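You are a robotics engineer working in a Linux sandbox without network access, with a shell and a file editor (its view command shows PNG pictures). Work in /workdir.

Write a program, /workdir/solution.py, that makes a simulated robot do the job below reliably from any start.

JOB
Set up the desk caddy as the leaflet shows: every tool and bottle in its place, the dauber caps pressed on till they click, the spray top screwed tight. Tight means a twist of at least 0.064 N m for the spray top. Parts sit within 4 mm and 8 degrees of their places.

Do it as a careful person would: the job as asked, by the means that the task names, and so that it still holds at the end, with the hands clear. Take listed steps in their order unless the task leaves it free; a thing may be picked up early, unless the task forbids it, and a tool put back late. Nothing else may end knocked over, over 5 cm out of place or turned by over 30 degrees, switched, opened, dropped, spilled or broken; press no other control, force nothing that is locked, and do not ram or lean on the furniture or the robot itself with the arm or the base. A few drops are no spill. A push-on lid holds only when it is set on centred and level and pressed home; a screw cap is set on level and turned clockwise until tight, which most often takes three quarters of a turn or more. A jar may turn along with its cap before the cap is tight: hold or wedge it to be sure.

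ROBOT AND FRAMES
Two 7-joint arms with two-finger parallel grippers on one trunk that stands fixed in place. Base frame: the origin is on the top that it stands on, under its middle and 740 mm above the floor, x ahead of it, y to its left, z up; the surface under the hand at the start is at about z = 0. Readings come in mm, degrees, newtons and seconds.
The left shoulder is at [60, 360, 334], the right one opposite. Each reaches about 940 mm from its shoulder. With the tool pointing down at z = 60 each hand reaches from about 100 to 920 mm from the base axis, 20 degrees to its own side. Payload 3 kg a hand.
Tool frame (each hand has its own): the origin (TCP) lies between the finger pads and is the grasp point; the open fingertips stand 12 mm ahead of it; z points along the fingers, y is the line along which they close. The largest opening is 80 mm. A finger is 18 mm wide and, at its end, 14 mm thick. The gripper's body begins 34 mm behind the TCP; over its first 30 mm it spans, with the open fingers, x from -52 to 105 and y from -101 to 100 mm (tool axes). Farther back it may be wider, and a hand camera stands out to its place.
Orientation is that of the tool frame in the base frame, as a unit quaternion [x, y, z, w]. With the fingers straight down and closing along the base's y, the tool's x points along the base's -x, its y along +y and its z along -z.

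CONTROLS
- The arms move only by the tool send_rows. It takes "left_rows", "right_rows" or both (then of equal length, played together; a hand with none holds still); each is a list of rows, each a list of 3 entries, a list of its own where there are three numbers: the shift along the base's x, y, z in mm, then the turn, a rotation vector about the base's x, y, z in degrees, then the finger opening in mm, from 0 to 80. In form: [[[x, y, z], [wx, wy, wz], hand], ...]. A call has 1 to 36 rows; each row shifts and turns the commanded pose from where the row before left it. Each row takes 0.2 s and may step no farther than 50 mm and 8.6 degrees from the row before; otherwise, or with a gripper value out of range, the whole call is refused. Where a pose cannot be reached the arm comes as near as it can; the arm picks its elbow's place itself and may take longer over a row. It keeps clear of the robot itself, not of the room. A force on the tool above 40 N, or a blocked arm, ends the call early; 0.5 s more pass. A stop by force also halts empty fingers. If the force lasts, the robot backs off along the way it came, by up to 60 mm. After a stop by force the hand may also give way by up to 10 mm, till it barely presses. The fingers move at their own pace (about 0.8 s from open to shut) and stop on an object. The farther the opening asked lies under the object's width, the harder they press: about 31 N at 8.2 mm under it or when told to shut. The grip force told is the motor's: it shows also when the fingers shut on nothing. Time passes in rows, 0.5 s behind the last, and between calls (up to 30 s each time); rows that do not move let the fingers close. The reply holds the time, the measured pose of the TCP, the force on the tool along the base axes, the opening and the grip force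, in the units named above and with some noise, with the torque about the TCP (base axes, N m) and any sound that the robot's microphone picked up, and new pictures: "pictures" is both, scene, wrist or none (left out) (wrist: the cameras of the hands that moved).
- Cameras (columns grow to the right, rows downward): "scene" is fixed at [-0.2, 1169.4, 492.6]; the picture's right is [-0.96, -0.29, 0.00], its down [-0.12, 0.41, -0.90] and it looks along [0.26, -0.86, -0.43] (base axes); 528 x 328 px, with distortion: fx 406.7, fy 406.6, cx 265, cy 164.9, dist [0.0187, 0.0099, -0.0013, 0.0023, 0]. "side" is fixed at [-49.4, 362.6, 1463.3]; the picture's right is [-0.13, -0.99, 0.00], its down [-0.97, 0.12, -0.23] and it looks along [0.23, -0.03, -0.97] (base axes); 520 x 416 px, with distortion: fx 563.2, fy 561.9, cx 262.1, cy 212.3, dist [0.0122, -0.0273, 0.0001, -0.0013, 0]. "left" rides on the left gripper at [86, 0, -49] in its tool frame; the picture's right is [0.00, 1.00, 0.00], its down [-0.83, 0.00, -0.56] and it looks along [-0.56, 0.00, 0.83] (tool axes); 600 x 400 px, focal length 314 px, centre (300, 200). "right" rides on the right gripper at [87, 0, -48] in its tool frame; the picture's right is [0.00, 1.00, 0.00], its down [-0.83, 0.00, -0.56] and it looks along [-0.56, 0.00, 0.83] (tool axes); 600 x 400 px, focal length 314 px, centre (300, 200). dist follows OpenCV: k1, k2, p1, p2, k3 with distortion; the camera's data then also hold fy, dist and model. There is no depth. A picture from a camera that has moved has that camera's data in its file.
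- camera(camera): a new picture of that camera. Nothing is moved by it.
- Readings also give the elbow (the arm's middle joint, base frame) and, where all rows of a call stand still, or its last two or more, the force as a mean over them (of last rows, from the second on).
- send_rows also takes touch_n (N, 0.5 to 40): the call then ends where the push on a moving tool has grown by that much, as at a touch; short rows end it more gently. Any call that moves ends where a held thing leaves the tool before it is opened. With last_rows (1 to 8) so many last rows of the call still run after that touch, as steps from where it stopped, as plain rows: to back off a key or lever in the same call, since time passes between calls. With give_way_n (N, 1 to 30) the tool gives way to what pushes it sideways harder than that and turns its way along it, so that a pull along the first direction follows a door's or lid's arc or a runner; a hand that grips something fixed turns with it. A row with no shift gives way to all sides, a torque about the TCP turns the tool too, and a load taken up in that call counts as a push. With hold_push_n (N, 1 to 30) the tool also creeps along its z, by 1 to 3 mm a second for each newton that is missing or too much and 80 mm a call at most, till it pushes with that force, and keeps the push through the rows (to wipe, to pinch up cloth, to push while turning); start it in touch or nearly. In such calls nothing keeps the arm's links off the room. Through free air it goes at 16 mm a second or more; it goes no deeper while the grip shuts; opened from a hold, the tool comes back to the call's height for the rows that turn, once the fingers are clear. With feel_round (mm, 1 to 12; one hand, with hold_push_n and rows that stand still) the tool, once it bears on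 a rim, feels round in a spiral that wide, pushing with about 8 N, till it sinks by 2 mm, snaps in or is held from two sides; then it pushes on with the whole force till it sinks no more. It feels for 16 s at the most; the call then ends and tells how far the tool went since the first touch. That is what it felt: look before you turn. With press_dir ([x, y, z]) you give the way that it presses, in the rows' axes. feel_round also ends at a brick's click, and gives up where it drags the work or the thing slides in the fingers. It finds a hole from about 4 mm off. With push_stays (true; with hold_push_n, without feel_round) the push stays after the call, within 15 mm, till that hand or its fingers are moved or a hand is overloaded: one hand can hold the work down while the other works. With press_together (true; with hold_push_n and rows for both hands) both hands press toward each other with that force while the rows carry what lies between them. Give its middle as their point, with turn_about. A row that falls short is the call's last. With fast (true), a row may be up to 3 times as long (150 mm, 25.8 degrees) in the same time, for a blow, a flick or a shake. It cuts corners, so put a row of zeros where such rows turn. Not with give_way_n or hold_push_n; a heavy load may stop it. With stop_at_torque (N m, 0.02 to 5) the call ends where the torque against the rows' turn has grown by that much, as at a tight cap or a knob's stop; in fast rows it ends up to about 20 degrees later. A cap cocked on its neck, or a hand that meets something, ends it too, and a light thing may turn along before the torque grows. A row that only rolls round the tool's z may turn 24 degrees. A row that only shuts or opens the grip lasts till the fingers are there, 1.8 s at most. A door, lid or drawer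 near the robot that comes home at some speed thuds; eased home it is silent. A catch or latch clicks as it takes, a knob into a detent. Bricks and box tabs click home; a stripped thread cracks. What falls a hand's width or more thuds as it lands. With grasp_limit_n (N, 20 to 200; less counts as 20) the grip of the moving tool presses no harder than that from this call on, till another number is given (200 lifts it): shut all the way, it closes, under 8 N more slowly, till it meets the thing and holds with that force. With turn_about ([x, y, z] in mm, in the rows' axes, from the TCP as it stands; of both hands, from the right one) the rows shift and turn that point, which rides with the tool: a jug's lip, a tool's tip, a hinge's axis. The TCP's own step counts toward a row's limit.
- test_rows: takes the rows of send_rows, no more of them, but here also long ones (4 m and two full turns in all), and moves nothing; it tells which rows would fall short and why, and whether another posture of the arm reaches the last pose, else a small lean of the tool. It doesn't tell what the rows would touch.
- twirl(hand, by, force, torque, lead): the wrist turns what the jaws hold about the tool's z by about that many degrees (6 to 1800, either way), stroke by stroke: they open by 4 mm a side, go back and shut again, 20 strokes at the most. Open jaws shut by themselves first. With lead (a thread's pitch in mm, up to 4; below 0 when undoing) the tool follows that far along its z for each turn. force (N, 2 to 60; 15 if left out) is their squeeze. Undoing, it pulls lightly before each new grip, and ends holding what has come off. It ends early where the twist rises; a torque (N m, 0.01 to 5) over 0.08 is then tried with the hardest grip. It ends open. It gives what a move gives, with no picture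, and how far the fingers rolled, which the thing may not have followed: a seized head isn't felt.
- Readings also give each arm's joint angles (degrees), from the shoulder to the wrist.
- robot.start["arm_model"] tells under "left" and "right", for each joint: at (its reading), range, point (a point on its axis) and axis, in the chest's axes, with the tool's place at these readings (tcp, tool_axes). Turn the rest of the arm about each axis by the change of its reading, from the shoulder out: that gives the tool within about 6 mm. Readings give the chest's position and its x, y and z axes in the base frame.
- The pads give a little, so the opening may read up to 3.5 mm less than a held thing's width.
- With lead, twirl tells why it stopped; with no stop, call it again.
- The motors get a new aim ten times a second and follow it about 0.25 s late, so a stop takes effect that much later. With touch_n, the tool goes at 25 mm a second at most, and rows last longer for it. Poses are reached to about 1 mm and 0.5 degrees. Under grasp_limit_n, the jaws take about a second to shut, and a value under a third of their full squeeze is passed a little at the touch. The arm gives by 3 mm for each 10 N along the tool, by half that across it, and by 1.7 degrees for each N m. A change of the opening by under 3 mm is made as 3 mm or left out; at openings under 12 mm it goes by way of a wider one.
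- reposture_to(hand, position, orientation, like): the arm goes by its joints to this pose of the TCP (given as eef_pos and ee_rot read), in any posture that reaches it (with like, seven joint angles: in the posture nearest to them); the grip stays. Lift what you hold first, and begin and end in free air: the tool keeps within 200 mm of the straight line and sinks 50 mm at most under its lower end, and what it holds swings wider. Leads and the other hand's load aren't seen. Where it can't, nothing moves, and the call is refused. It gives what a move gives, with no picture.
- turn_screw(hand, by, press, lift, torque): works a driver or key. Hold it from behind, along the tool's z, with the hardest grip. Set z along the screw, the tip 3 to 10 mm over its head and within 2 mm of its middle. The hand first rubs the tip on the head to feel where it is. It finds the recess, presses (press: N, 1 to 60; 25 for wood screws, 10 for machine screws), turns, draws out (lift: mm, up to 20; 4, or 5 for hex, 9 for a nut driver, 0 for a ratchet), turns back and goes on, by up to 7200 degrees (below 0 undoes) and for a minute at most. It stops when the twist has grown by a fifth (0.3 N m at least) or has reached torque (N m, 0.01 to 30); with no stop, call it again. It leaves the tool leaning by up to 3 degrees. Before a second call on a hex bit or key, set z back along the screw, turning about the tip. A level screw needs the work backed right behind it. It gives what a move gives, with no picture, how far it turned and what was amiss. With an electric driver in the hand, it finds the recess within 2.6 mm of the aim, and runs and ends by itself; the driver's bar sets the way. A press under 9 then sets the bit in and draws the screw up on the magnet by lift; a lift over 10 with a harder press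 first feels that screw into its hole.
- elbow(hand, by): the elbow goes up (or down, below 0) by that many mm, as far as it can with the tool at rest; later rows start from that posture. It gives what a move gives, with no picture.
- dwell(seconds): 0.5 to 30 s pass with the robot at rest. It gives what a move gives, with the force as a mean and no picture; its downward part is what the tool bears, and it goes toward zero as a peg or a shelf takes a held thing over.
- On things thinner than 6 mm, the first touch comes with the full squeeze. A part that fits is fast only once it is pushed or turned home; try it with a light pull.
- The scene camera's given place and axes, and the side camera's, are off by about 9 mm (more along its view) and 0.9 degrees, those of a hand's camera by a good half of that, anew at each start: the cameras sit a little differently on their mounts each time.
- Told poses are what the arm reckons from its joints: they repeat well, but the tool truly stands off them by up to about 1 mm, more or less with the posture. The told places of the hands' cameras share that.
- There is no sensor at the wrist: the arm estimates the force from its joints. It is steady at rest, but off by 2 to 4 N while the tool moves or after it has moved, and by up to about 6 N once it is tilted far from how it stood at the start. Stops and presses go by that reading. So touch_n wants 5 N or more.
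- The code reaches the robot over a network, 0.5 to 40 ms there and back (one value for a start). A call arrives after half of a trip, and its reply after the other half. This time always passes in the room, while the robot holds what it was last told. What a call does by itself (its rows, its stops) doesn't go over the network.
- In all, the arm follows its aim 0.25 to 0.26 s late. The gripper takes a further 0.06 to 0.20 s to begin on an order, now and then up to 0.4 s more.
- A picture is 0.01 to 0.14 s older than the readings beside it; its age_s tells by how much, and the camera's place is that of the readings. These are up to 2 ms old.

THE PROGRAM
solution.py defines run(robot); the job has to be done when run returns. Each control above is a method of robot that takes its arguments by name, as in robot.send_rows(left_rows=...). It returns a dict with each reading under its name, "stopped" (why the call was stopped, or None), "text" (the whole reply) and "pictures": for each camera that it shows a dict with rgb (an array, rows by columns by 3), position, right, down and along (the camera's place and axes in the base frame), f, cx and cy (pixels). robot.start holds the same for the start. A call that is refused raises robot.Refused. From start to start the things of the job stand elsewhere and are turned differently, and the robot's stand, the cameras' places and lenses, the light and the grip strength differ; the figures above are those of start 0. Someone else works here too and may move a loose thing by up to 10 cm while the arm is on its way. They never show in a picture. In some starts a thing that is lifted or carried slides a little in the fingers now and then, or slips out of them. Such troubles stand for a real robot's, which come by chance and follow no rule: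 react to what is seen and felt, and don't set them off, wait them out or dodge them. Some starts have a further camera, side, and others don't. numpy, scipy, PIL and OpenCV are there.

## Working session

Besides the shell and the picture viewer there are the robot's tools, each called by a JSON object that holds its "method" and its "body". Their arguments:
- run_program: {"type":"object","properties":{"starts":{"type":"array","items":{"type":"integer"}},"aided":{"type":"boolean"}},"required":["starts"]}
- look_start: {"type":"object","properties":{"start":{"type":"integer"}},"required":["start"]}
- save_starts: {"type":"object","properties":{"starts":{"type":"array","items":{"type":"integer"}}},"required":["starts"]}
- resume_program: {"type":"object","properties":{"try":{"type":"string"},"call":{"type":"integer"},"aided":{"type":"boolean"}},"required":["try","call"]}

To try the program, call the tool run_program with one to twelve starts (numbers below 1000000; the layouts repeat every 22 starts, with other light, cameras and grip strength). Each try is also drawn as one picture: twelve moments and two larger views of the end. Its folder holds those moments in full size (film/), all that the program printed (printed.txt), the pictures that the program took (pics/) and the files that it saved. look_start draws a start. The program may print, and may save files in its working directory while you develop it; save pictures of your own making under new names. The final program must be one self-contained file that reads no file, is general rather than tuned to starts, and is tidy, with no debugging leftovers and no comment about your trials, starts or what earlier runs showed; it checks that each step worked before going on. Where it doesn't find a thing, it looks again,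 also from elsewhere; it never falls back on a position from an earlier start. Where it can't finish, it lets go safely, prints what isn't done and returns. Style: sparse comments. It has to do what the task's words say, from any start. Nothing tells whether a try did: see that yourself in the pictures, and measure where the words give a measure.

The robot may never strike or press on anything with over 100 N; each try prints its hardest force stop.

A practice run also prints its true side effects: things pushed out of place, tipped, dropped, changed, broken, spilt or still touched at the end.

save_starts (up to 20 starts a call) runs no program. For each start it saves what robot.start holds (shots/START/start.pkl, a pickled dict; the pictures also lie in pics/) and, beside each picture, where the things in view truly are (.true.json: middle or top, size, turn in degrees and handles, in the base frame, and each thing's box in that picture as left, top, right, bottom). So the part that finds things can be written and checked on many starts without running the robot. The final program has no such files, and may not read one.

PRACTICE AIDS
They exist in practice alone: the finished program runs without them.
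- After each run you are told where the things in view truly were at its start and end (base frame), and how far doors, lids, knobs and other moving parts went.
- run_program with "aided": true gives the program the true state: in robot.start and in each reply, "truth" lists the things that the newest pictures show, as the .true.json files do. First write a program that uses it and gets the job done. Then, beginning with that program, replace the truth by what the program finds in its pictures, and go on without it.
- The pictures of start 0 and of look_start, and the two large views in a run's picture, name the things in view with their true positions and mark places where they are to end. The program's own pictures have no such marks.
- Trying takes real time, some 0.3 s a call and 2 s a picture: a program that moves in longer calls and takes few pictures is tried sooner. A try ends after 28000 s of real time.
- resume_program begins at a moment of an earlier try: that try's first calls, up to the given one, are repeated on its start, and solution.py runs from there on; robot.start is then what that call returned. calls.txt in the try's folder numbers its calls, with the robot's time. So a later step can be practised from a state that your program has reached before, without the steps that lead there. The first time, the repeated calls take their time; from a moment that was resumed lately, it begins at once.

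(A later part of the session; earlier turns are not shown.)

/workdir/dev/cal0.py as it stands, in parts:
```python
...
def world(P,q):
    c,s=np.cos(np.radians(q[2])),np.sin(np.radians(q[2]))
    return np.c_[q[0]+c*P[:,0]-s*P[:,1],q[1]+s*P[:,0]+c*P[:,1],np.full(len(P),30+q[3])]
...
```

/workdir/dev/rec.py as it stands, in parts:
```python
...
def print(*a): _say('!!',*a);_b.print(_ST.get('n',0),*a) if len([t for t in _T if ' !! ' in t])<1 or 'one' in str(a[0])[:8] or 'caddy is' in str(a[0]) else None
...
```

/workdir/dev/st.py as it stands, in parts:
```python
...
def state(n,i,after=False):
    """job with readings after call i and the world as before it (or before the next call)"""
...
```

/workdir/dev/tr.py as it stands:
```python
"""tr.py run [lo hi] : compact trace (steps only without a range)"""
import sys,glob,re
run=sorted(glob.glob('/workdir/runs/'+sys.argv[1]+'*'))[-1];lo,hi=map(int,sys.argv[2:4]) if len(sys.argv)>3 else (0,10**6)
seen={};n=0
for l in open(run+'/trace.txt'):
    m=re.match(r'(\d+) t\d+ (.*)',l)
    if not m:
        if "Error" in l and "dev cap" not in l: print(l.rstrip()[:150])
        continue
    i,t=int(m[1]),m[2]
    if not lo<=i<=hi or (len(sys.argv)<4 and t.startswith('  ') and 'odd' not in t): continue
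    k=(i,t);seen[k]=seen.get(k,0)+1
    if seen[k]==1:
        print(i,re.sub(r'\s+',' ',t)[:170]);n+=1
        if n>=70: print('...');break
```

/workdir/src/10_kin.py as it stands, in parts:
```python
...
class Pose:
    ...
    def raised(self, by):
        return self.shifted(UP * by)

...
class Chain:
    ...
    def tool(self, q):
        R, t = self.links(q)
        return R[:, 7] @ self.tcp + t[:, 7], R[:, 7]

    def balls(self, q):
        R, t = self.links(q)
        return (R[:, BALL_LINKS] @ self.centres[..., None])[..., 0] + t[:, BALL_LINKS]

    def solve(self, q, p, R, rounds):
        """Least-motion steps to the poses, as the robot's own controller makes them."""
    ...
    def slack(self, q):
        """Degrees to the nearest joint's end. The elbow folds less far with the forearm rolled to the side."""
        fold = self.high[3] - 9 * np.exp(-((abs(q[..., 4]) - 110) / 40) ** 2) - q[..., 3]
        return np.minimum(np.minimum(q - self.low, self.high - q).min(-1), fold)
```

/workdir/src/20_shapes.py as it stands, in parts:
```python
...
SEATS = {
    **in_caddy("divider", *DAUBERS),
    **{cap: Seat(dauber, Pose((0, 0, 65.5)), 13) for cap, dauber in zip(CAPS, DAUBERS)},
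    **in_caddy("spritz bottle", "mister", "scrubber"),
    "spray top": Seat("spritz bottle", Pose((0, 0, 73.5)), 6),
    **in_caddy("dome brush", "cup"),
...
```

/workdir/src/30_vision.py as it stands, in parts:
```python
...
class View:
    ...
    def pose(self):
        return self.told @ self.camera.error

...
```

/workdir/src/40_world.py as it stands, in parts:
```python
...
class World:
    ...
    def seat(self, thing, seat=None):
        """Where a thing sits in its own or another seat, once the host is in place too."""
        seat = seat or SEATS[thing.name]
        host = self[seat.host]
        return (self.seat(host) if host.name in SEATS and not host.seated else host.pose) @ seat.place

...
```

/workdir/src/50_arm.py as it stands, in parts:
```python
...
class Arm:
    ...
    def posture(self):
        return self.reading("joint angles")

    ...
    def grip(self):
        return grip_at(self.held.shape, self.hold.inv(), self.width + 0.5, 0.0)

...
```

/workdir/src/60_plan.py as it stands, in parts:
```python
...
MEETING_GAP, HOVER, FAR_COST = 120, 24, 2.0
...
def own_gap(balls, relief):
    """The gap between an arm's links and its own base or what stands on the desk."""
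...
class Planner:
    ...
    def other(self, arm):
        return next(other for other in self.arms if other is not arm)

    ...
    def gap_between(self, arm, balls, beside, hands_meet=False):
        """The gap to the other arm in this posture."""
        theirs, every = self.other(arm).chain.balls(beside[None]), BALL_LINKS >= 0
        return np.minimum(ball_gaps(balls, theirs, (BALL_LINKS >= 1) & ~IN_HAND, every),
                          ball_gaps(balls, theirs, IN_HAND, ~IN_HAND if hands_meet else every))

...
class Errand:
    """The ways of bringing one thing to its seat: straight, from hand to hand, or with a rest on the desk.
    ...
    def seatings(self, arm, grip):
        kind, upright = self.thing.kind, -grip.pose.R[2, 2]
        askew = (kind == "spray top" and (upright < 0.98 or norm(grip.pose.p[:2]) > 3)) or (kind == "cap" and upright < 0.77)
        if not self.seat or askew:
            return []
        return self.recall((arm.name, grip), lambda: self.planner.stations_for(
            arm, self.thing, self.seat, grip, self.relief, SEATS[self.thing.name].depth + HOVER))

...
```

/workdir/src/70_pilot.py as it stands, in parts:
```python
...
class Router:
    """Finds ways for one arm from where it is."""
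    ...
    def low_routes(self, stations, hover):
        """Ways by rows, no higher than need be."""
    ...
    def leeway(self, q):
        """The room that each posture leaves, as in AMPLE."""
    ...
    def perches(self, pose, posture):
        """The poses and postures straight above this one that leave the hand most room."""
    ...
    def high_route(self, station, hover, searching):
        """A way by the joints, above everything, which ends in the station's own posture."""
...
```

```bash
cd /workdir && python dev/tr.py 047_start440 1068 1214 | cut -c1-220; cat src/10_kin.py
```

```text
1068 insert ruler right s134 b52 y0 c21.9
1073  travel left [204. 755. 380.] c0.0 q[-68, -24, -1, 136, -1, 68, 1]
1073 !! ruler: the right hand finds no way there
1073 hand_over ruler right s134 b52 y0 -> s60 b-90 y90
1075  travel right [ 450. -123. 301.] c0.0 q[31, -11, -15, 141, 52, 64, -148]
1077  travel left [467. 88. 267.] c0.0 q[-9, 23, 26, 112, 43, 98, -42]
1080  hold [ 2.1 0.5 -1.5] [-0.2 1. -0.2] like 0.71 wit2 w 2.9 
1084  feel False left [ 0.6 -0.9 1.2] F[ 1. 2. -1.]
1088 put_down ruler left [453. -13. 1.5] y45.0 t90
1093  travel right [ 204. -755. 380.] c0.0 q[-68, -24, -2, 137, -1, 67, 1]
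1096  travel left [411. 29. 56.] c0.0 q[0, 28, 38, 137, -41, 26, -153]
1097  hold [0. 0. 0.] [0. 0. 0.] like 0.76 own w 21.1 
1098  feel True left [-0.4 -0.3 15.7] F[1. 2. 2.]
1100  sight ruler [ 0.8 -0.8 0. ] 0.8 0.78
1100 take ruler right s80 b-90 y90 c33.1 at [455.5 -13.9 1.5] y45.8 t90
1106  travel left [204. 755. 380.] c0.0 q[-69, -24, -1, 136, 0, 68, 0]
1112  travel right [398. 42. 33.] c8.0 q[48, 29, 2, 130, -2, 21, -84]
1113  sight ruler [ 3.1 -1.1 0. ] 0.1 0.86
1115  feel False left [-0.1 -0.6 -0. ] F[-1. 0. 2.]
1117  hold [0. 0. 0.] [0. 0. 0.] like 0.76 own w 20.8 
1117 hand_over ruler right s80 b-90 y90 -> s134 b30 y90
1119  travel right [481. -19. 240.] c0.0 q[18, 7, 6, 136, 91, 62, -143]
1121  travel left [450. 215. 318.] c0.0 q[-37, -31, 37, 152, 75, 75, 54]
1124  hold [-5.3 1.1 12.4] [0.3 4.2 0.9] like 0.85 wit2 w 20.8 SLID 
1128  feel False left [ 0.4 -0.3 0.3] F[-0. 1. 1.]
1132 insert ruler left s134 b30 y90 c4.4
1138  travel right [ 205. -754. 380.] c0.0 q[-68, -24, -1, 136, -1, 68, 1]
1140  travel left [260. 402. 187.] c4.4 q[-34, -32, 30, 168, 9, 71, -20]
1143  travel right [403. 253. 229.] c3.4 q[5, 54, 55, 96, 42, 54, 62]
1146  travel right [269. 238. 164.] c7.6 q[-1, 58, 68, 120, 142, 21, -26]
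1149  hold [14.8 0.8 8.5] [-0.1 -4.1 -0.1] like 0.40 wit2 w 22.1 SLID 
1149  sight caddy [ 0. -0.6 0. ] 0.1 0.77
1149  aim [ -0.7 -2.2 -61.2] [0.2 3.8 0.2] False
1149 !! ruler: it has shifted in the fingers
1149 insert ruler left s120 b34 y90 c8.0
1151  travel left [260. 400. 175.] c8.0 q[-34, -26, 31, 167, 7, 70, -16]
1159  travel right [280. 147. 286.] c3.9 q[52, -2, 13, 134, 22, 33, -50]
1162  travel right [388. 190. 234.] c7.4 q[42, 18, 14, 115, 33, 39, -86]
1169  hold [-0.3 -0.2 0.1] [ 0.2 0.2 -0.2] like 0.42 wit2 w 22.1 
1169  sight caddy [0.1 1.3 0. ] -0.0 0.78
1169  aim [ -0.4 1.8 -48.4] [-0. -0.3 -0.1] False
1170  feel False left [-0.4 -0.1 -0.1] F[ 1. -1. 2.]
1171  feel True left [-0.3 0.4 13.1] F[1. 0. 2.]
1173 seek ruler
1175  travel left [271. 506. 172.] c7.2 q[-59, -6, 6, 155, 26, 78, 15]
1178  travel left [374. 257. 167.] c8.2 q[-12, 32, 45, 123, -30, 111, 4]
1179  sight ruler [0.3 0.3 0. ] -0.8 0.35
1179  find ruler [460.5 360.7 1.5] y-175.4 t90 0.63
1179  find ruler [432.1 283.6 31.5] y10.6 t90 0.12
1179  find ruler [210.9 685.8 21.5] y-93.3 t90 0.30
1179  find ruler [449.4 375.4 15.5] y-175.4 t90 0.49
1179  find ruler [189. 613.7 7.5] y-92.0 t90 0.22
1179  seek [460.5 360.7 1.5] y-175.4 t90
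1179 !! ruler: no hand gets at it
1179 inspect 
1181  travel left [365. 330. 229.] c0.3 q[-33, -11, 41, 144, 1, 83, -11]
1184  travel left [337. 171. 126.] c2.9 q[11, 48, 44, 117, -43, 123, 8]
1187  travel left [479. 416. 239.] c4.0 q[-31, -2, 21, 132, 6, 72, -170]
1188 !! ruler: no hand gets at it
1188 inspect 
1190  travel left [360. 352. 233.] c0.1 q[-63, -29, 62, 147, 22, 84, -16]
1193  travel left [340. 169. 141.] c3.0 q[-75, -42, 130, 128, -13, 90, -36]
1199  travel left [445. 375. 193.] c2.8 q[-3, -3, 0, 142, 4, 62, -173]
1200 !! ruler: no hand gets at it
1200 inspect 
1202  travel left [361. 264. 212.] c0.7 q[-1, -3, 33, 143, -23, 84, -20]
1205  travel left [418. 194. 122.] c3.8 q[15, 51, 25, 98, -31, 126, 0]
1208  travel left [364. 441. 208.] c4.1 q[-21, 5, 4, 134, 2, 92, 2]
1214  travel left [204. 754. 379.] c0.0 q[-68, -24, -1, 137, -1, 68, 1]
1214 !! Not done: ruler
...
import copy
from collections import namedtuple
from contextlib import suppress
from functools import cache
from itertools import combinations, groupby, islice, pairwise, product

import cv2
import numpy as np
from scipy import ndimage
from scipy.spatial.transform import Rotation

HANDS = ("left", "right")
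UP = np.array([0.0, 0.0, 1.0])
DOWN = np.diag([-1.0, 1.0, -1.0])


# ---------------------------------------------------------------- geometry

def turn(axis, degrees):
    """Rotation about a unit axis; degrees may be an array."""
    k = np.cross(np.eye(3), np.asarray(axis, float))
    a = np.radians(degrees)[..., None, None]
    return np.eye(3) + np.sin(a) * k + (1 - np.cos(a)) * (k @ k)


def rx(degrees):
    return turn((1, 0, 0), degrees)


def ry(degrees):
    return turn((0, 1, 0), degrees)


def rz(degrees):
    return turn((0, 0, 1), degrees)


def rotvec(R):
    return Rotation.from_matrix(R).as_rotvec(degrees=True)


def rotmat(v):
    return Rotation.from_rotvec(v, degrees=True).as_matrix()


def norm(v):
    return np.linalg.norm(v, axis=-1)


def unit(v):
    return v / np.maximum(norm(v), 1e-9)[..., None]


def aligned(a, b):
    """The smallest rotation that turns one direction into another."""
    return Rotation.align_vectors([b], [a])[0].as_matrix()


def wrap(degrees):
    return (degrees + 180) % 360 - 180


def heading(v):
    return np.degrees(np.arctan2(v[1], v[0]))


class Pose:
    def __init__(self, p=(0, 0, 0), R=np.eye(3)):
        self.p, self.R = np.array(p, float), np.array(R, float)

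    def __matmul__(self, other):
        return Pose(self.p + self.R @ other.p, self.R @ other.R)

    def __call__(self, points):
        return np.asarray(points, float) @ self.R.T + self.p

    def inv(self):
        return Pose(-self.p @ self.R, self.R.T)

    def shifted(self, by):
        return Pose(self.p + by, self.R)

    def raised(self, by):
        return self.shifted(UP * by)

    def at_height(self, z):
        return self.raised(z - self.p[2])

    def nudged(self, x):
        """Shifted by x[:3] and turned by x[3:], both in its own axes."""
        return self @ Pose(x[:3], rotmat(x[3:6]))

    def towards(self, other, share):
        return Pose(self.p + share * (other.p - self.p), rotmat(share * rotvec(other.R @ self.R.T)) @ self.R)

    def tilt(self):
        return np.degrees(np.arccos(np.clip(self.R[2, 2], -1, 1)))


def flat_pose(x, y, z=0.0, yaw=0.0):
    return Pose((x, y, z), rz(yaw))


def tool_axes(yaw, lean=0.0):
    """Fingers down, camera looking towards yaw; a positive lean moves the wrist that way."""
    return rz(yaw) @ ry(lean) @ DOWN


def twist(R):
    """The part of a rotation that goes about z, in degrees."""
    return np.degrees(np.arctan2(R[..., 1, 0] - R[..., 0, 1], R[..., 0, 0] + R[..., 1, 1]))


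def steps_between(a, b, mm=45.0, degrees=8.0):
    return max(1, int(np.ceil(max(norm(b.p - a.p) / mm, norm(rotvec(b.R @ a.R.T)) / degrees))))


# ---------------------------------------------------------------- arm model

# link, centre with all joints at zero (from the shoulder), radius
LINK_BALLS = np.array([
    (0, 0, 0, -304, 80), (0, -85, 0, -290, 85), (0, 0, 0, -260, 80), (0, 0, 0, -216, 77), (1, 0, 0, -140, 56),
    (1, 0, -35, -70, 54), (1, 0, -68, 0, 65), (2, 0, 68, 0, 65), (2, 0, 35, 70, 62), (2, 0, 0, 140, 60),
    (3, 0, 0, 215, 58), (3, 40, 30, 275, 56), (3, 82, 55, 316, 58), (4, 82, -55, 316, 58),
    (4, 35, -30, 365, 56), (4, 0, 0, 420, 58), (5, 0, 0, 475, 56), (5, 0, 50, 535, 42), (5, 0, 80, 590, 34),
    (5, 0, 85, 645, 36), (5, 0, 78, 700, 52), (6, 0, 0, 700, 54), (6, -50, 0, 690, 48), (6, -88, 0, 680, 48),
    (7, -88, 0, 745, 46), (7, -88, 0, 780, 46)], float)
# centre in the tool's frame, radius
HAND_BALLS = np.array([(0, 0, -10, 28), (0, 70, -70, 40), (0, -70, -70, 40), (0, 25, -70, 40), (0, -25, -70, 40),
                       (90, 0, -66, 28), (50, 0, -80, 24), (-35, 0, -64, 24)], float)
BALL_LINKS = np.r_[LINK_BALLS[:, 0], [7] * len(HAND_BALLS)].astype(int)
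BALL_RADII = np.r_[LINK_BALLS[:, 4], HAND_BALLS[:, 3]]
IN_HAND = np.arange(len(BALL_RADII)) >= len(LINK_BALLS)
STRETCHED = 28
# first guesses for a posture: the elbow's swivel and the forearm's roll
SEEDS = [(0, 0), (55, -70), (-55, 70), (55, 140), (-55, -140), (90, 0), (-90, 0), (90, -140), (-90, 140)]


def apart(a, b):
    """About how many mm the hand goes between two postures."""
    return norm((a - b) * (10, 10, 7, 7, 4, 4, 2))


class Chain:
    """Kinematics of one arm; every method takes a batch of postures."""

    def __init__(self, model, chest):
        point, axis = np.array(model["point"], float), unit(np.array(model["axis"], float))
        tcp = np.array(model["tcp"], float)
        for j, angle in enumerate(model["at"]):
            R, c = turn(axis[j], -angle), point[j].copy()
            point[j:], axis[j:], tcp = (point[j:] - c) @ R.T + c, axis[j:] @ R.T, R @ (tcp - c) + c
        self.point, self.axis, self.tcp = point + chest, np.round(axis), tcp + chest
        self.low, self.high = np.array(model["range"], float).T
        self.low[3] = max(self.low[3], STRETCHED)
        self.shoulder = self.point[0]
        mirror = (1, self.axis[0, 2], 1)
        self.centres = np.vstack([LINK_BALLS[:, 1:4] * mirror + self.shoulder, HAND_BALLS[:, :3] + self.tcp])

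    def links(self, q):
        R, t = [np.tile(np.eye(3), (len(q), 1, 1))], [np.zeros((len(q), 3))]
        for j in range(7):
            pivot = R[-1] @ self.point[j] + t[-1]
            R.append(R[-1] @ turn(self.axis[j], q[:, j]))
            t.append(pivot - R[-1] @ self.point[j])
        return np.stack(R, 1), np.stack(t, 1)

    def tool(self, q):
        R, t = self.links(q)
        return R[:, 7] @ self.tcp + t[:, 7], R[:, 7]

    def balls(self, q):
        R, t = self.links(q)
        return (R[:, BALL_LINKS] @ self.centres[..., None])[..., 0] + t[:, BALL_LINKS]

    def solve(self, q, p, R, rounds):
        """Least-motion steps to the poses, as the robot's own controller makes them."""
        for _ in range(rounds):
            Rs, ts = self.links(q)
            tcp = Rs[:, 7] @ self.tcp + ts[:, 7]
            axes = np.einsum("nkij,kj->nki", Rs[:, :7], self.axis)
            pivots = np.einsum("nkij,kj->nki", Rs[:, :7], self.point) + ts[:, :7]
            J = np.concatenate([np.cross(axes, tcp[:, None] - pivots) / 1000, axes], 2)
            miss = np.c_[(p - tcp) / 1000, np.radians(rotvec(R @ Rs[:, 7].transpose(0, 2, 1)))]
            gain = np.linalg.solve(J.transpose(0, 2, 1) @ J + 2e-4 * np.eye(6), miss[..., None])
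            step = np.degrees(J @ gain)[..., 0]
            q = np.clip(q + step / np.maximum(1, abs(step).max(1) / 20)[:, None], self.low, self.high)
        tcp, axes = self.tool(q)
        return q, (norm(p - tcp) < 1.5) & (norm(rotvec(R @ axes.transpose(0, 2, 1))) < 0.7)

    def postures(self, p, R):
        """Several postures for each pose, shaped (poses, seeds, 7), and which of them reach it."""
        swivel, flip = np.tile(SEEDS, (len(p), 1)).T
        p, R, sense = np.repeat(p, len(SEEDS), 0), np.repeat(R, len(SEEDS), 0), self.axis[0, 2]
        wrist = p - 150 * R[:, :, 2] - self.shoulder
        bearing = np.degrees(np.arctan2(wrist[:, 1], wrist[:, 0]))
        far, flipped = np.clip((norm(wrist) - 300) / 500, 0, 1), flip != 0
        q = np.c_[sense * bearing - 0.8 * swivel, -15 + 70 * far + 25 * flipped, swivel, 160 - 100 * far - 8 * flipped,
                  flip, (35 + 35 * far) * ~flipped, 0 * far]
        roll = sense * twist(self.tool(q)[1].transpose(0, 2, 1) @ R)
        middle = (self.low[6] + self.high[6]) / 2
        q[:, 6] = middle + wrap(roll - middle)
        q, ok = self.solve(q, p, R, 16)
        return q.reshape(-1, len(SEEDS), 7), ok.reshape(-1, len(SEEDS))

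    def slack(self, q):
        """Degrees to the nearest joint's end. The elbow folds less far with the forearm rolled to the side."""
        fold = self.high[3] - 9 * np.exp(-((abs(q[..., 4]) - 110) / 40) ** 2) - q[..., 3]
        return np.minimum(np.minimum(q - self.low, self.high - q).min(-1), fold)
```

View /workdir/runs/047_start440/film.png

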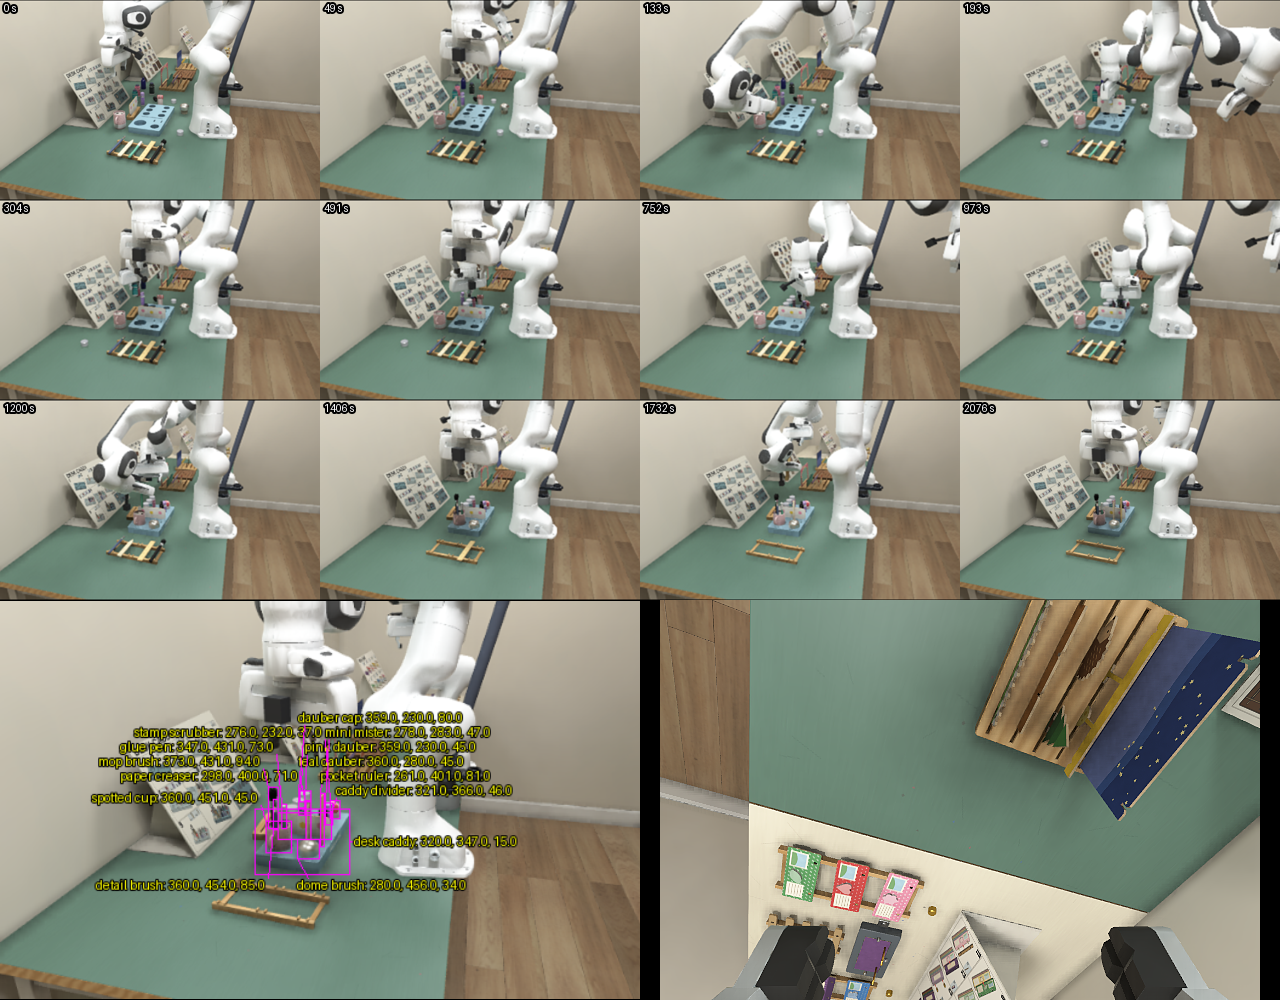

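```bash
cd /workdir && cat src/75_lookout.py && sed -n 95,273p src/40_world.py
```

```text
# ---------------------------------------------------------------- looking

SURVEY = [(440, y) for y in (665, 475, 285, 95)] + [(200, y) for y in (95, 285, 475, 665)]


def around(point, by):
    return np.maximum(point[:2] - by, DESK[0]), np.minimum(point[:2] + by, DESK[1])


class Lookout:
    def __init__(self, pilot):
        self.pilot, self.planner = pilot, pilot.planner
        self.world, self.arms = self.planner.world, self.planner.arms
        self.hunches = []

    def backdrop(self, arm):
        """The robot's own parts, where this arm's camera might take them for something else."""
        screens = arm.link_screens()[:17] + self.planner.other(arm).link_screens()
        return screens + [part.corners.reshape(-1, 3) for part in SHAPES["mast"].parts]

    def survey(self, scatter=0):
        """Pictures of the whole desk from above, by one arm after the other."""
        views = []
        for arm in self.arms:
            for x, y in SURVEY + DICE.uniform(-scatter, scatter, (len(SURVEY), 2)):
                for yaw in (0, -35, 35, -70):
                    R = tool_axes(yaw * arm.side, 34 if x < 320 else 28 - scatter / 5)
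                    tool = Pose((x, y * arm.side, 420) - R @ EYE.p, R)
                    q, ok = (v[0] for v in arm.chain.postures(tool.p[None], R[None]))
                    ok &= arm.chain.slack(q) > 4
                    if ok.any() and arm.swing(tool, q[ok.argmax()]):
                        views.append(arm.look().without(*self.backdrop(arm), edge=1))
                        break
            arm.swing(arm.berth.tool, arm.berth.posture)
        return views

    def look_at(self, point, distances, taken=(), arms=None, alone=True):
        """A new view of a point, by the free hand that has it easiest."""
        options = []
        alone = alone and not any(arm.held for arm in self.arms)
        for arm in arms or self.planner.free_arms():
            stations = self.planner.viewpoints(arm, point, distances, taken, alone)
            if stations:
                options.append((stations[0].cost + 2 * arm.parked, arm, stations))
        if not options:
            raise NoWay("there is nowhere to look from")
        _, arm, stations = min(options, key=lambda option: option[0])
        self.pilot.travel(arm, stations, opening=80, alone=alone)
        return arm.look()

    def place_cameras(self, views):
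        for arm in self.arms:
            if own := [view for view in views if view.camera is arm.camera]:
                place_by_fingers(own[:8])

    def calibrate(self, views, *slacks):
        caddy, cameras = self.world["caddy"], [arm.camera for arm in self.arms]
        for slack in slacks:
            caddy.pose, _ = fit(caddy.shape, caddy.pose, views, (10, 10, 0, 0, 0, 5), slack=slack, cameras=cameras)
            self.place_cameras(views)

    def take_stock(self, scatter):
        """Finds the caddy, learns on it how the cameras sit, and finds all the rest."""
        world, caddy = self.world, self.world["caddy"]
        for arm in self.arms:
            out = (arm.pose.p - arm.chain.shoulder) * (1, 1, 0)
            with suppress(NoWay):
                arm.glide(arm.pose.shifted(min(0, 450 - norm(out)) * unit(out)).at_height(380))
        for arm in self.arms:
            arm.swing(arm.berth.tool, arm.berth.posture)
        for more in (0, 50):
            views = self.survey(min(scatter + more, 60))
            if self.find_caddy(views) and self.find_leaflet(views):
                break
        if caddy.pose is None:
            raise Setback("the caddy is nowhere to be seen")
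        world.map_clutter(views)
        for arm in self.arms[::-1]:
            close = []
            for _ in range(2):
                with suppress(NoWay):
                    close.append(self.look_at(caddy.pose(UP * 30), (240, 460), close, [arm]))
            views += close
            self.calibrate(views, 3, 1.5)
        self.find_all(views)

    def find_caddy(self, views):
        world, caddy = self.world, self.world["caddy"]
        self.place_cameras(views)
        caddy.pose, sure = world.find(caddy, views)
        if sure > LIKELY:
            self.calibrate(views, 10, 6)
            either_way = [world.settle(caddy, caddy.pose @ flat_pose(0, 0, 0, yaw), views, BARE, 14)[0] for yaw in (0, 180)]
            caddy.pose, sure = max((world.settle(caddy, pose, views, BARE) for pose in either_way), key=lambda found: found[1])
            self.calibrate(views, 6, 3, 2)
        caddy.pose = caddy.pose if sure > 0.25 else None
        return sure > 0.25

    def find_leaflet(self, views):
        leaflet, y = self.world["leaflet"], self.world["caddy"].pose.p[1]
        pose, sure = self.world.find(leaflet, views, ((400, y - 300), (800, y + 300)))
        if sure > SURE:
            fits = [fit(leaflet.shape, pose @ Pose((aside, 0, 0)), views, (8, 8, 0.3, 0.1, 0.1, 2), slack=10)
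                    for aside in range(-80, 81, 8)]
            leaflet.pose = max(fits, key=lambda fitted: fitted[1])[0]
            self.world.wall = leaflet.pose(leaflet.shape.corners)[:, 0].max()
        return sure > SURE

    def find_all(self, views):
        world = self.world
        for name in (*STANDS, "cup", *WELLS, *CAPS, "spray top"):
            thing = world[name]
            if thing.pose is None:
                pose, sure = world.find(thing, views, shape=LOADED.get(name))
                thing.pose = pose if sure > SURE else None
                for rider, place in STANDS.get(name, {}).items() if thing.pose else ():
                    pose, sure = world.settle(world[rider], thing.pose @ place, views, world.relief(clutter=False), 2)
                    if sure > LIKELY:
                        world[rider].pose, world[rider].host = pose, thing
        world.map_clutter(views)
        for thing in world.things.values():
            if thing.pose is not None:
                world.explain_clutter(thing)

    def sight(self, thing, views, enough=CERTAIN):
        """Tells whether the views show the thing about where it should be, and notes exactly where."""
        relief = self.world.relief(thing, clutter=False)
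        pose, sure = self.world.settle(thing, thing.pose, views, relief)
        if not sure:
            # With no clear edge in sight, the colours have to tell.
            like, seen = self.world.likeness(thing, thing.pose, views, relief)
            pose, sure = thing.pose, 0.6 * like * (seen > 0.1)
        if sure > enough:
            self.world.move(thing, pose)
            thing.doubted = False
            if thing.kind == "cup" and thing.seated and abs(twist(pose.R @ self.world.seat(thing).R.T)) > 6:
                thing.host = None
        return sure > enough

    def audit(self, view):
        """Notes what the view should show and doesn't."""
        world = self.world
        for thing in world.things.values():
            loose = thing.host is None and thing.pose is not None and all(arm.held is not thing for arm in self.arms)
            if loose and thing.name != "leaflet" and norm(thing.centre - view.pose.p) < 450:
                like, seen = world.likeness(thing, thing.pose, [view], world.relief(thing, clutter=False))
                thing.doubted |= bool(seen > 0.2 and like < LIKELY)

    def spot(self, thing, views, area):
        """Looks for a thing in the views: where it was, on its stand, or standing or lying anywhere in the area."""
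        world = self.world
        if thing.pose is not None:
            if self.sight(thing, views):
                return True
            stand = thing.host if thing.host and thing.host.name in STANDS else None
            if stand and self.spot(stand, views, area) and self.sight(thing, views, LIKELY):
                return True
        best, sure, self.hunches = None, SURE, []
        for socket in world.sockets(thing) if thing.pose is None else ():
            pose, surer = world.settle(thing, socket, views, world.relief(clutter=False), 5)
            if surer > max(sure, CERTAIN):
                best, sure = pose, 1.1 * surer
        for floor, tilt in product((0, 30, 20, 14, FLOOR) if thing.name in SEATS else (0,), thing.shape.rests):
            shape = LOADED.get(thing.name) if thing.pose is None else None
            pose, surer = world.find(thing, views, area, [thing.shape.resting(tilt, floor)], shape)
            if surer > sure:
                best, sure = pose, 1.1 * surer
            elif surer > 0.2 and floor == 0:
                self.hunches.append(pose(thing.shape.centre))
        if thing.pose is not None and self.sight(thing, views, LIKELY if best is None else sure - 0.12):
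            return True
        if best is not None:
            world.place(thing, best)
            if thing.kind in ("cap", "spray top") and best.p[2] > 60:
                thing.host = world[SEATS[thing.name].host]
        return best is not None

    def search_near(self, thing, near):
        """Looks for a thing round a place from several sides; tells whether it is there."""
        views = []
        for reach in (150, 200, 300):
            with suppress(NoWay):
                views.append(self.look_at(near * (1, 1, 0), (120 + reach, 300 + reach), views))
            if len(views) > 1 and self.spot(thing, views, around(near, reach + thing.shape.reach)):
                for other in self.world.things.values():
                    if other.doubted:
                        self.sight(other, views)
                return True
        return False

    def seek(self, thing):
        """Looks for a thing where it was last or should be, then all over the desk, then closely at what is like it."""
        world = self.world
        for name, load in STANDS.items():
            if thing.name in load and thing.pose is None and thing.last_place is None:
                if world[name].pose is None:
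                    self.seek(world[name])
                thing.pose, thing.host = world[name].pose @ load[thing.name], world[name]
        near = thing.last_place if thing.pose is None else thing.centre
        if near is not None and self.search_near(thing, near):
            return
        for arm in self.arms:
            self.pilot.park(arm)
        if not self.spot(thing, self.survey(50), DESK) and not any(self.search_near(thing, at) for at in self.hunches):
            world.lose(thing, near)
            raise Impasse(f"the {thing.name} is nowhere to be seen")

    def check_hold(self, arm, views, over_seat=False):
        """Measures how the thing sits in the fingers. The hand's own camera mostly just suspects that it has slid."""
        thing, (hold, level), own = arm.held, arm.taken, views[0].camera is arm.camera
        frame, relief = arm.pose @ level, self.world.relief(thing, *self.world.riders(thing), clutter=False)
        long = thing.kind in TOOLS
        if own and long and not over_seat:
            return

        def fitted(pose, sigma):
            pose, support = fit(thing.shape, pose, views, sigma, frame, relief.hides, 2.0 if own else 3.0)
            return pose, support * self.world.likeness(thing, pose, views, relief)[0]

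        sigma = (2, 1.5, 2, 0.7, 1.5, 0.7) if not own else (0.4, 0.2, 0.6, 0.3 + 0.4 * long, 0.4 + long, 0.3)
        pose, sure = fitted(arm.pose @ hold, sigma)
        slid, _ = polish(thing.shape, pose, views, (10, 0.5, 10, 0.5, 8, 0.5), frame, rounds=7, count=200)
        slid, surer = fitted(slid, (3, 0.2 if own else 1.5, 3, 0.3, 3, 0.3))
        far = norm(slid(thing.shape.corners) - pose(thing.shape.corners)).max() > 4
        arm.slid = arm.pose.inv() @ slid if far and surer > sure + (0.12 if own else 0.04) else None
        if arm.slid and (not own or long or arm.balks > 1):
            pose, sure, arm.taken, arm.slid = slid, surer, (arm.slid, level), None
        if sure < 0.1 and arm.width < 2:
            raise Dropped(arm)
        if thing.kind == "ruler" and thing.last_place is not None:
            turn = pose.inv() @ by_ticks(pose, views, relief, in_hand=True)
            pose, arm.taken = pose @ turn, (arm.taken[0] @ turn, level)
        arm.hold, thing.pose = arm.pose.inv() @ pose, pose

    def caddy_in(self, views, held):
        """The caddy's pose as these views have it, with their cameras' errors."""
        caddy = self.world["caddy"]
        hidden = self.world.relief(held, caddy, clutter=False).hides
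        views = [view.without(held.pose(held.shape.points[::5])) for view in views]
        return fit(caddy.shape, caddy.pose, views, (2, 2, 1, 0.3, 0.3, 1), hidden=hidden, slack=2.0)[0]

    def witness(self, arm):
        """Views by the other hand of what this one holds over its seat, brought in line with each other."""
        views, other = [], self.planner.other(arm)
        other.trail.clear()
        for _ in range(3):
            with suppress(NoWay):
                if len(views) < 2:
                    view = self.look_at(arm.held.pose.p, (220, 520), views, [other], alone=False)
                    views.append(view.without(*arm.screens(), edge=3))
        with suppress(NoWay):
            other.retrace()
        for view in views[1:]:
            view.told = self.caddy_in(views[:1], arm.held) @ self.caddy_in([view], arm.held).inv() @ view.told
        return views

    def sight_seat(self, thing, seat, views):
        """Where the held thing would sit in this seat, as the views show it, or None if they don't."""
        world, caddy = self.world, self.world["caddy"]
        host, views = world[seat.host], [view.without(thing.pose(thing.shape.points[::5])) for view in views]
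        if host.name in STANDS:
            return host.pose @ seat.place if self.sight(host, views, LIKELY) else None
        if not self.sight(caddy, views, LIKELY):
            return None
        pose = self.caddy_in(views, thing)
        if host is not caddy:
            relief, sigma = world.relief(thing, host, clutter=False), (1, 1, 0.1, 0.05, 0.05, 3 * host.shape.order)
            pose = fit(host.shape, pose @ caddy.pose.inv() @ host.pose, views, sigma, hidden=relief.hides, slack=2)[0]
            like, seen = world.likeness(host, pose, views, relief)
            if seen > 0.05 and like < LIKELY:
                return None
        pose = pose @ seat.place
        return flat_pose(*pose.p, twist(pose.R))

    def inspect(self):
        """Looks the caddy over, and doubts what doesn't show in its seat."""
        world, views = self.world, []
        for _ in range(3):
            with suppress(NoWay):
                views.append(self.look_at(world["caddy"].pose(UP * 40), (280, 420), views))
        for thing in world.things.values():
            if thing.seated:
                like, seen = world.likeness(thing, thing.pose, views, world.relief(thing, clutter=False))
                thing.doubted = bool(seen > 0.1 and like < 2 * LIKELY)
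        self.twists, self.rests = [], 0

    @property
    def centre(self):
        return self.pose(self.shape.centre)

    @property
    def seated(self):
        return self.host is not None and self.name in SEATS and self.host.name == SEATS[self.name].host


class World:
    def __init__(self, shoulders):
        self.things = {name: Thing(name) for name in ("caddy", "leaflet", *STANDS, *SEATS)}
        self.wall = 630.0
        self.robot, self.keep_out = np.zeros((2, *GRID_SIZE), np.float32)
        stamp(self.robot, SHAPES["mast"].points)
        for shoulder in shoulders:
            stamp(self.robot, SHAPES["pedestal"].points + shoulder * (1, 1, 0))
            stamp(self.keep_out, SHAPES["keep-out"].points + shoulder * (1, 1, 0))
        self.clutter = np.full(GRID_SIZE, 280, np.float32)
        self.bulk = np.zeros(GRID_SIZE, bool)

    def __getitem__(self, name):
        return self.things[name]

    def riders(self, host):
        direct = [thing for thing in self.things.values() if thing.host is host]
        return direct + [rider for thing in direct for rider in self.riders(thing)]

    def move(self, thing, pose):
        """Gives a thing a new pose; whatever stands in it goes along."""
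        for rider in self.riders(thing):
            rider.pose = pose @ thing.pose.inv() @ rider.pose
        thing.pose = pose

    def place(self, thing, pose):
        """Notes a thing that has turned up somewhere new."""
        if thing.name in SEATS or thing.pose is None:
            self.lose(thing, pose.p)
        else:
            self.move(thing, pose)
        if thing.kind == "cap" and pose.R[:, 2] @ thing.last_axis < -0.5:
            pose = pose @ CAP_OVER
        thing.pose, thing.doubted, thing.fast, thing.twists = pose, False, False, []
        self.explain_clutter(thing)

    def lose(self, thing, near):
        for lost in (*self.riders(thing), thing):
            lost.last_axis = lost.last_axis if lost.pose is None else lost.pose.R[:, 2]
            lost.pose, lost.host, lost.last_place, lost.doubted = None, None, near, False

    def seat(self, thing, seat=None):
        """Where a thing sits in its own or another seat, once the host is in place too."""
        seat = seat or SEATS[thing.name]
        host = self[seat.host]
        return (self.seat(host) if host.name in SEATS and not host.seated else host.pose) @ seat.place

    def sockets(self, thing):
        """The poses that a thing has if it has fallen back onto its stand or into its seat."""
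        poses = [stand.pose @ STANDS[stand.name][thing.name] for stand in self.known(STANDS, thing)
                 if thing.name in STANDS[stand.name]]
        host = thing.name in SEATS and self[SEATS[thing.name].host]
        return poses + ([self.seat(thing)] if host and (host.seated or host.name == "caddy") else [])

    def relief(self, *without, clutter=True, as_seated=()):
        heights = self.robot.copy()
        if clutter:
            heights = np.max([heights, self.keep_out, self.clutter], 0)
            heights[int((self.wall - GRID_LOW[0]) / CELL):] = 2000
        for thing in self.things.values():
            if thing in as_seated:
                stamp(heights, self.seat(thing)(thing.shape.points))
            elif thing.pose is not None and thing not in without:
                stamp(heights, thing.pose(thing.shape.points))
        return Relief(heights)

    def known(self, names, without):
        return [self[name] for name in names if self[name].pose is not None and self[name] is not without]

    def relief_of(self, names, without):
        heights = np.zeros(GRID_SIZE, np.float32)
        for thing in self.known(names, without):
            stamp(heights, thing.pose(thing.shape.points))
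        return Relief(heights)

    def lookalikes(self, thing):
        """Clouds of points round all that is known and may be mistaken for this thing."""
        clouds = [other.pose(other.shape.corners[::2]) for other in self.known(SEATS, thing)
                  if not other.doubted and other not in self.riders(thing)]
        for leaflet in self.known(["leaflet"], thing):
            corners = leaflet.pose(leaflet.shape.corners)
            feet = corners * (1, 1, 0)
            clouds.append(np.vstack([corners, feet, feet + (25, 0, 0)]))
        return clouds

    def map_clutter(self, views):
        """Outlines, from the bare desk that shows around it, all that is neither desk nor a known thing."""
        step, levels = CELL * COARSE, np.arange(0, 290, 20.0)
        size = GRID_SIZE // COARSE
        floor = np.dstack([*np.meshgrid(*(GRID_LOW[k] + step * (np.arange(size[k]) + 0.5) for k in (0, 1)), indexing="ij"),
                           np.zeros(size)])
        voxels = floor[:, :, None] + levels[:, None] * UP
        free = np.zeros(voxels.shape[:3], bool)
        for view in views:
            bare = cv2.erode((LIKENESS[view.code, 0] > 0.5).astype(np.uint8), np.ones((3, 3), np.uint8))
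            uv, depth = view.project(voxels)
            free |= (view.sample(bare, uv) > 0) & (depth > 0)
        known = self.relief(clutter=False).height(floor, 16) > 0
        strange = cv2.morphologyEx((~free[..., 0] & ~known).astype(np.uint8), cv2.MORPH_OPEN, np.ones((2, 2), np.uint8),
                                   anchor=(0, 0))
        strange[floor[..., 0] < DESK[0][0]] = 0
        heights = strange * np.minimum(np.cumprod(~free, 2).sum(2) * 20 + 10, 280)
        bulk = cv2.morphologyEx(strange, cv2.MORPH_OPEN, np.ones((9, 9), np.uint8))
        self.clutter, bulk = (np.kron(v, np.ones((COARSE, COARSE))).astype(np.float32) for v in (heights, bulk))
        self.clutter, self.bulk = widen(self.clutter, 6), widen(bulk, 8) > 0

    def explain_clutter(self, thing):
        """Takes a thing that has been found out of the clutter."""
        footprint = np.zeros(GRID_SIZE, np.float32)
        footprint[cells(thing.pose(thing.shape.points))] = 1
        self.clutter[(widen(footprint, 60) > 0) & ~self.bulk] = 0

    def likeness(self, thing, pose, views, relief):
        """How far the thing's colours show where it would be seen, and how much of it would be seen."""
        P, N, C = thing.shape.skin
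        total = weight = 0.0
        for view in views:
            eye = view.pose.p
            ray = unit(pose.inv()(eye) - P)
            uv, depth = view.project(pose(P))
            code, facing = view.codes(uv), (ray * N).sum(1)
            colours = as_seen(C, facing, N @ pose.R[2], ray @ pose.R[2])
            k = np.flatnonzero((facing > 0.2) & (code != BLIND) & (depth > 10))
            path = P[k, None] + ray[k, None] * np.geomspace(2, 2 * thing.shape.reach, 10)[:, None]
            k = k[~thing.shape.holds(path).any(1) & ~relief.hides(pose(P[k]), eye)]
            total, weight = total + LENIENT[code[k], colours[k]].sum(), weight + len(k)
        return total / max(weight, 1), weight / len(P)

    def settle(self, thing, pose, views, relief, slack=3.0):
        """Fits a thing that rests on a level floor; gives its pose and how sure it is."""
        turning = thing.shape.order > 0 or 20 < pose.tilt() < 160
        if thing.kind == "cup" and pose.tilt() < 20:
            pose = by_handle(fit(thing.shape, pose, views, (slack, slack, 0, 0, 0, 0), slack=slack)[0], views, relief)
        sigma = (slack, slack, 0.3, 0.1, 0.1, 60 * slack / thing.shape.reach * turning)
        fitted, support = fit(thing.shape, pose, views, sigma, hidden=relief.hides, slack=slack)
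        R = rz(twist(fitted.R @ pose.R.T)) @ pose.R
        level = Pose(fitted(thing.shape.centre) - R @ thing.shape.centre, R).at_height(pose.p[2])
        if thing.kind == "ruler" and thing.last_place is not None:
            level = by_ticks(level, views, relief)
        return level, support * self.likeness(thing, fitted, views, relief)[0]

    def find(self, thing, views, area=DESK, rests=None, shape=None):
        """The likeliest place of a thing that nothing else is known to take up, and how sure it is."""
        shape, lookalikes = shape or thing.shape, self.lookalikes(thing)
        masked = [view.without(*lookalikes, edge=1) for view in views]
        relief = self.relief(thing, *self.riders(thing), clutter=False)
        bearers = self.relief_of(("caddy", *STANDS, *STANDS["rack"]), thing)
        rests = rests or [shape.resting(shape.rests[0])]
        floor = max(rest(shape.corners)[:, 2].min() for rest in rests)
        girth = 0 if floor > 2 else max(0, int(shape.size.min() / 2) - 8)
        best, tried = (None, 0.0), []

        def allowed(points):
            borne = (relief.height(points, girth) < floor + 4) & (bearers.height(points, 20) > floor - 4)
            untried = np.all([norm((points - place)[:, :2]) > 30 for place in tried], 0)
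            return borne & untried & ~(self.bulk[cells(points)] & (shape.reach < 150))

        for _ in range(3 if area is DESK and floor < 2 else 1):
            for score, pose in search(shape, masked, *area, rests, allowed) if best[1] < SURE else ():
                skin = pose(shape.skin[0])
                tried.append(pose(shape.centre))
                if np.mean(skin[:, 2] < relief.height(skin) - 3) < 0.3 and score > 0.15:
                    model = copy.copy(thing)
                    model.shape = shape
                    pose, sure = self.settle(model, pose, masked, relief, max(4.0, shape.reach / 12))
                    if np.sqrt(sure * score) > best[1]:
                        best = pose, np.sqrt(sure * score)
        return best
```

```bash
cd /workdir/dev && cat > t_nw.py <<'EOF'
from st import *
np.set_printoptions(precision=0,suppress=True,linewidth=200)
for spec in sys.argv[1:]:
    n,i=spec.split(':');i=int(i)
    j=state(n,i);arm=[a for a in j.arms if a.held][0];th=arm.held;o=j.planner.other(arm)
    e=Errand(j.planner,th,j.world.seat(th));g=arm.grip();st=e.seatings(arm,g)
    print(spec,th.name,arm.name,'at',arm.pose.p,arm.posture,'other',o.posture,'n',len(st))
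    R=Router(j.planner,arm,None);hover=SEATS[th.name].depth+HOVER
    for s in st[:2]:
        b=arm.chain.balls(s.posture[None])
        print('  st',round(s.cost,1),round(s.strain,1),s.tool.p,s.posture,'slack',arm.chain.slack(s.posture[None]),'own',own_gap(b,e.relief),'gap now/near/far',[j.planner.gap_between(arm,b,q).round() for q in (o.posture,o.berth.posture,o.far_berth.posture)])
        above=s.tool.raised(hover);q=arm.chain.solve(s.posture[None],above.p[None],above.R[None],5)[0][0]
        sinks=R.perches(above,q)
        print('  leeway st/above',R.leeway(np.array([s.posture,q])).tolist().__repr__()[:0],R.leeway(np.array([s.posture,q])).ravel(),'sinks',[t.p[2].round() for t,_ in sinks],[R.leeway(q[None])[0] for _,q in sinks][:1],'rises',len(R.rises))
        print('  low',len(R.low_routes([s],hover)),'high',[bool(R.high_route(s,hover,True)) for _ in range(3)])
EOF
grep -h "right hand finds no way" ../runs/047_*/trace.txt | cut -c1-80; OMP_NUM_THREADS=1 python t_nw.py 047_start440:896 047_start440:1020 047_start440:1073 047_start427:769 047_start427:876 047_start441:636 047_start444:1003 047_start446:936 047_start450:1112
```

```text
769 t1288 !! creaser: the right hand finds no way there
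876 t1472 !! ruler: the right hand finds no way there
896 t1508 !! ruler: the right hand finds no way there
972 t1617 !! ruler: the right hand finds no way there
1020 t1689 !! ruler: the right hand finds no way there
1073 t1768 !! ruler: the right hand finds no way there
636 t1177 !! creaser: the right hand finds no way there
692 t1261 !! creaser: the right hand finds no way there
1003 t1668 !! ruler: the right hand finds no way there
936 t1634 !! ruler: the right hand finds no way there
984 t1709 !! ruler: the right hand finds no way there
1032 t1791 !! ruler: the right hand finds no way there
1112 t1731 !! ruler: the right hand finds no way there
047_start440:896 ruler right at [498.  89. 275.] [ 32.  10.  13. 122.  22.  31.  41.] other [-68. -24.  -1. 137.  -1.  68.   0.] n 1
  st 15.4 14.4 [261. 399. 144.] [ 51.  49.  27.  90. -29.  18.   1.] slack [50.] own [105.] gap now/near/far [array([23.]), array([24.]), array([35.])]
  leeway st/above  [  6.  20.  23. -14.   6.  20.   5.  14.] sinks [np.float64(192.0)] [array([ 6., 20.,  5., 14.])] rises 4
  low 0 high [False, False, False]
047_start440:1020 ruler right at [435. -94. 251.] [ 13.   4.   3. 133.  54.  78.  76.] other [-142.  -25.   -8.  137.   -3.   68.    2.] n 1
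  st 17.2 17.2 [261. 401. 127.] [ 50.  82.  67.  39. -52.  83.  86.] slack [11.] own [72.] gap now/near/far [array([30.]), array([-8.]), array([34.])]
  leeway st/above  [  6.  20.  30. -14.   6.  20.  22.  14.] sinks [np.float64(175.0)] [array([ 6., 20., 22., 14.])] rises 4
  low 0 high [False, False, False]
047_start440:1073 ruler right at [377. -22. 238.] [  42.   -9.   -5.  151.   83.   42. -154.] other [-68. -24.  -1. 136.  -1.  68.   1.] n 0
047_start427:769 creaser right at [449. -48. 237.] [  2.  13.  17. 128.  61.  78.   8.] other [-68. -24.  -2. 136.  -1.  68.   1.] n 1
  st 3.3 2.3 [287. 287. 112.] [ 38.  48.  40.  93. -37.  53.  93.] slack [26.] own [63.] gap now/near/far [array([47.]), array([49.]), array([61.])]
  leeway st/above  [  6.  20.  47. -14.   6.  20.  46.  14.] sinks [np.float64(160.0)] [array([ 6., 20., 46., 14.])] rises 4
  low 0 high [False, False, False]
047_start427:876 ruler right at [426. -58. 300.] [ 37. -16.  -8. 150.  82.  43.  69.] other [-68. -24.  -1. 137.  -1.  68.   1.] n 1
  st 2.6 2.6 [251. 287. 127.] [ 32.  51.  48.  92. -26.  57.  86.] slack [33.] own [72.] gap now/near/far [array([46.]), array([47.]), array([58.])]
  leeway st/above  [  6.  20.  46. -14.   6.  20.  11.  14.] sinks [np.float64(175.0)] [array([ 6., 20., 11., 14.])] rises 3
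  low 0 high [False, False, False]
047_start441:636 creaser right at [424.  55. 239.] [  24.    6.   16.  131.   63.   49. -162.] other [-68. -24.  -2. 136.  -1.  68.   0.] n 1
  st 2.8 2.8 [282. 362. 112.] [  48.   48.   25.   97.  -28.   11. -182.] slack [27.] own [91.] gap now/near/far [array([46.]), array([46.]), array([46.])]
  leeway st/above  [  6.  20.  46. -14.   6.  20.  38.  14.] sinks [np.float64(160.0)] [array([ 6., 20., 38., 14.])] rises 4
  low 0 high [False, False, False]
047_start444:1003 ruler right at [ 483. -168.  246.] [ -1.   5.   3. 138.  68.  78.  44.] other [-68. -24.  -1. 136.  -1.  68.   0.] n 1
  st 2.3 2.3 [259. 275. 126.] [ 30.  50.  48.  94. -25.  56.  84.] slack [35.] own [72.] gap now/near/far [array([56.]), array([57.]), array([71.])]
  leeway st/above  [  6.  20.  50. -14.   6.  20.  21.  14.] sinks [np.float64(174.0)] [array([ 6., 20., 21., 14.])] rises 4
  low 0 high [False, False, False]
047_start446:936 ruler right at [410. -67. 232.] [ 20.   1.  -2. 147.  83.  72.  30.] other [-68. -24.  -2. 137.  -1.  68.   0.] n 1
  st 2.3 2.3 [263. 296. 126.] [ 32.  51.  47.  92. -25.  53.  98.] slack [21.] own [71.] gap now/near/far [array([49.]), array([49.]), array([61.])]
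  leeway st/above  [  6.  20.  49. -14.   6.  20.  12.  14.] sinks [np.float64(174.0)] [array([ 6., 20., 12., 14.])] rises 4
  low 0 high [True, False, False]
047_start450:1112 ruler right at [380. -19. 259.] [ 85. -17. -47. 151.  73.  35.  98.] other [-142.  -25.   -7.  136.   -3.   68.    3.] n 1
  st 18.5 15.5 [194. 335. 140.] [60. 50. 15. 75. 25. 70. 60.] slack [47.] own [23.] gap now/near/far [array([34.]), array([2.]), array([35.])]
  leeway st/above  [  6.  20.  34. -14.   6.  20.  13.  14.] sinks [np.float64(188.0)] [array([ 6., 20., 13., 14.])] rises 2
  low 0 high [True, False, False]
```

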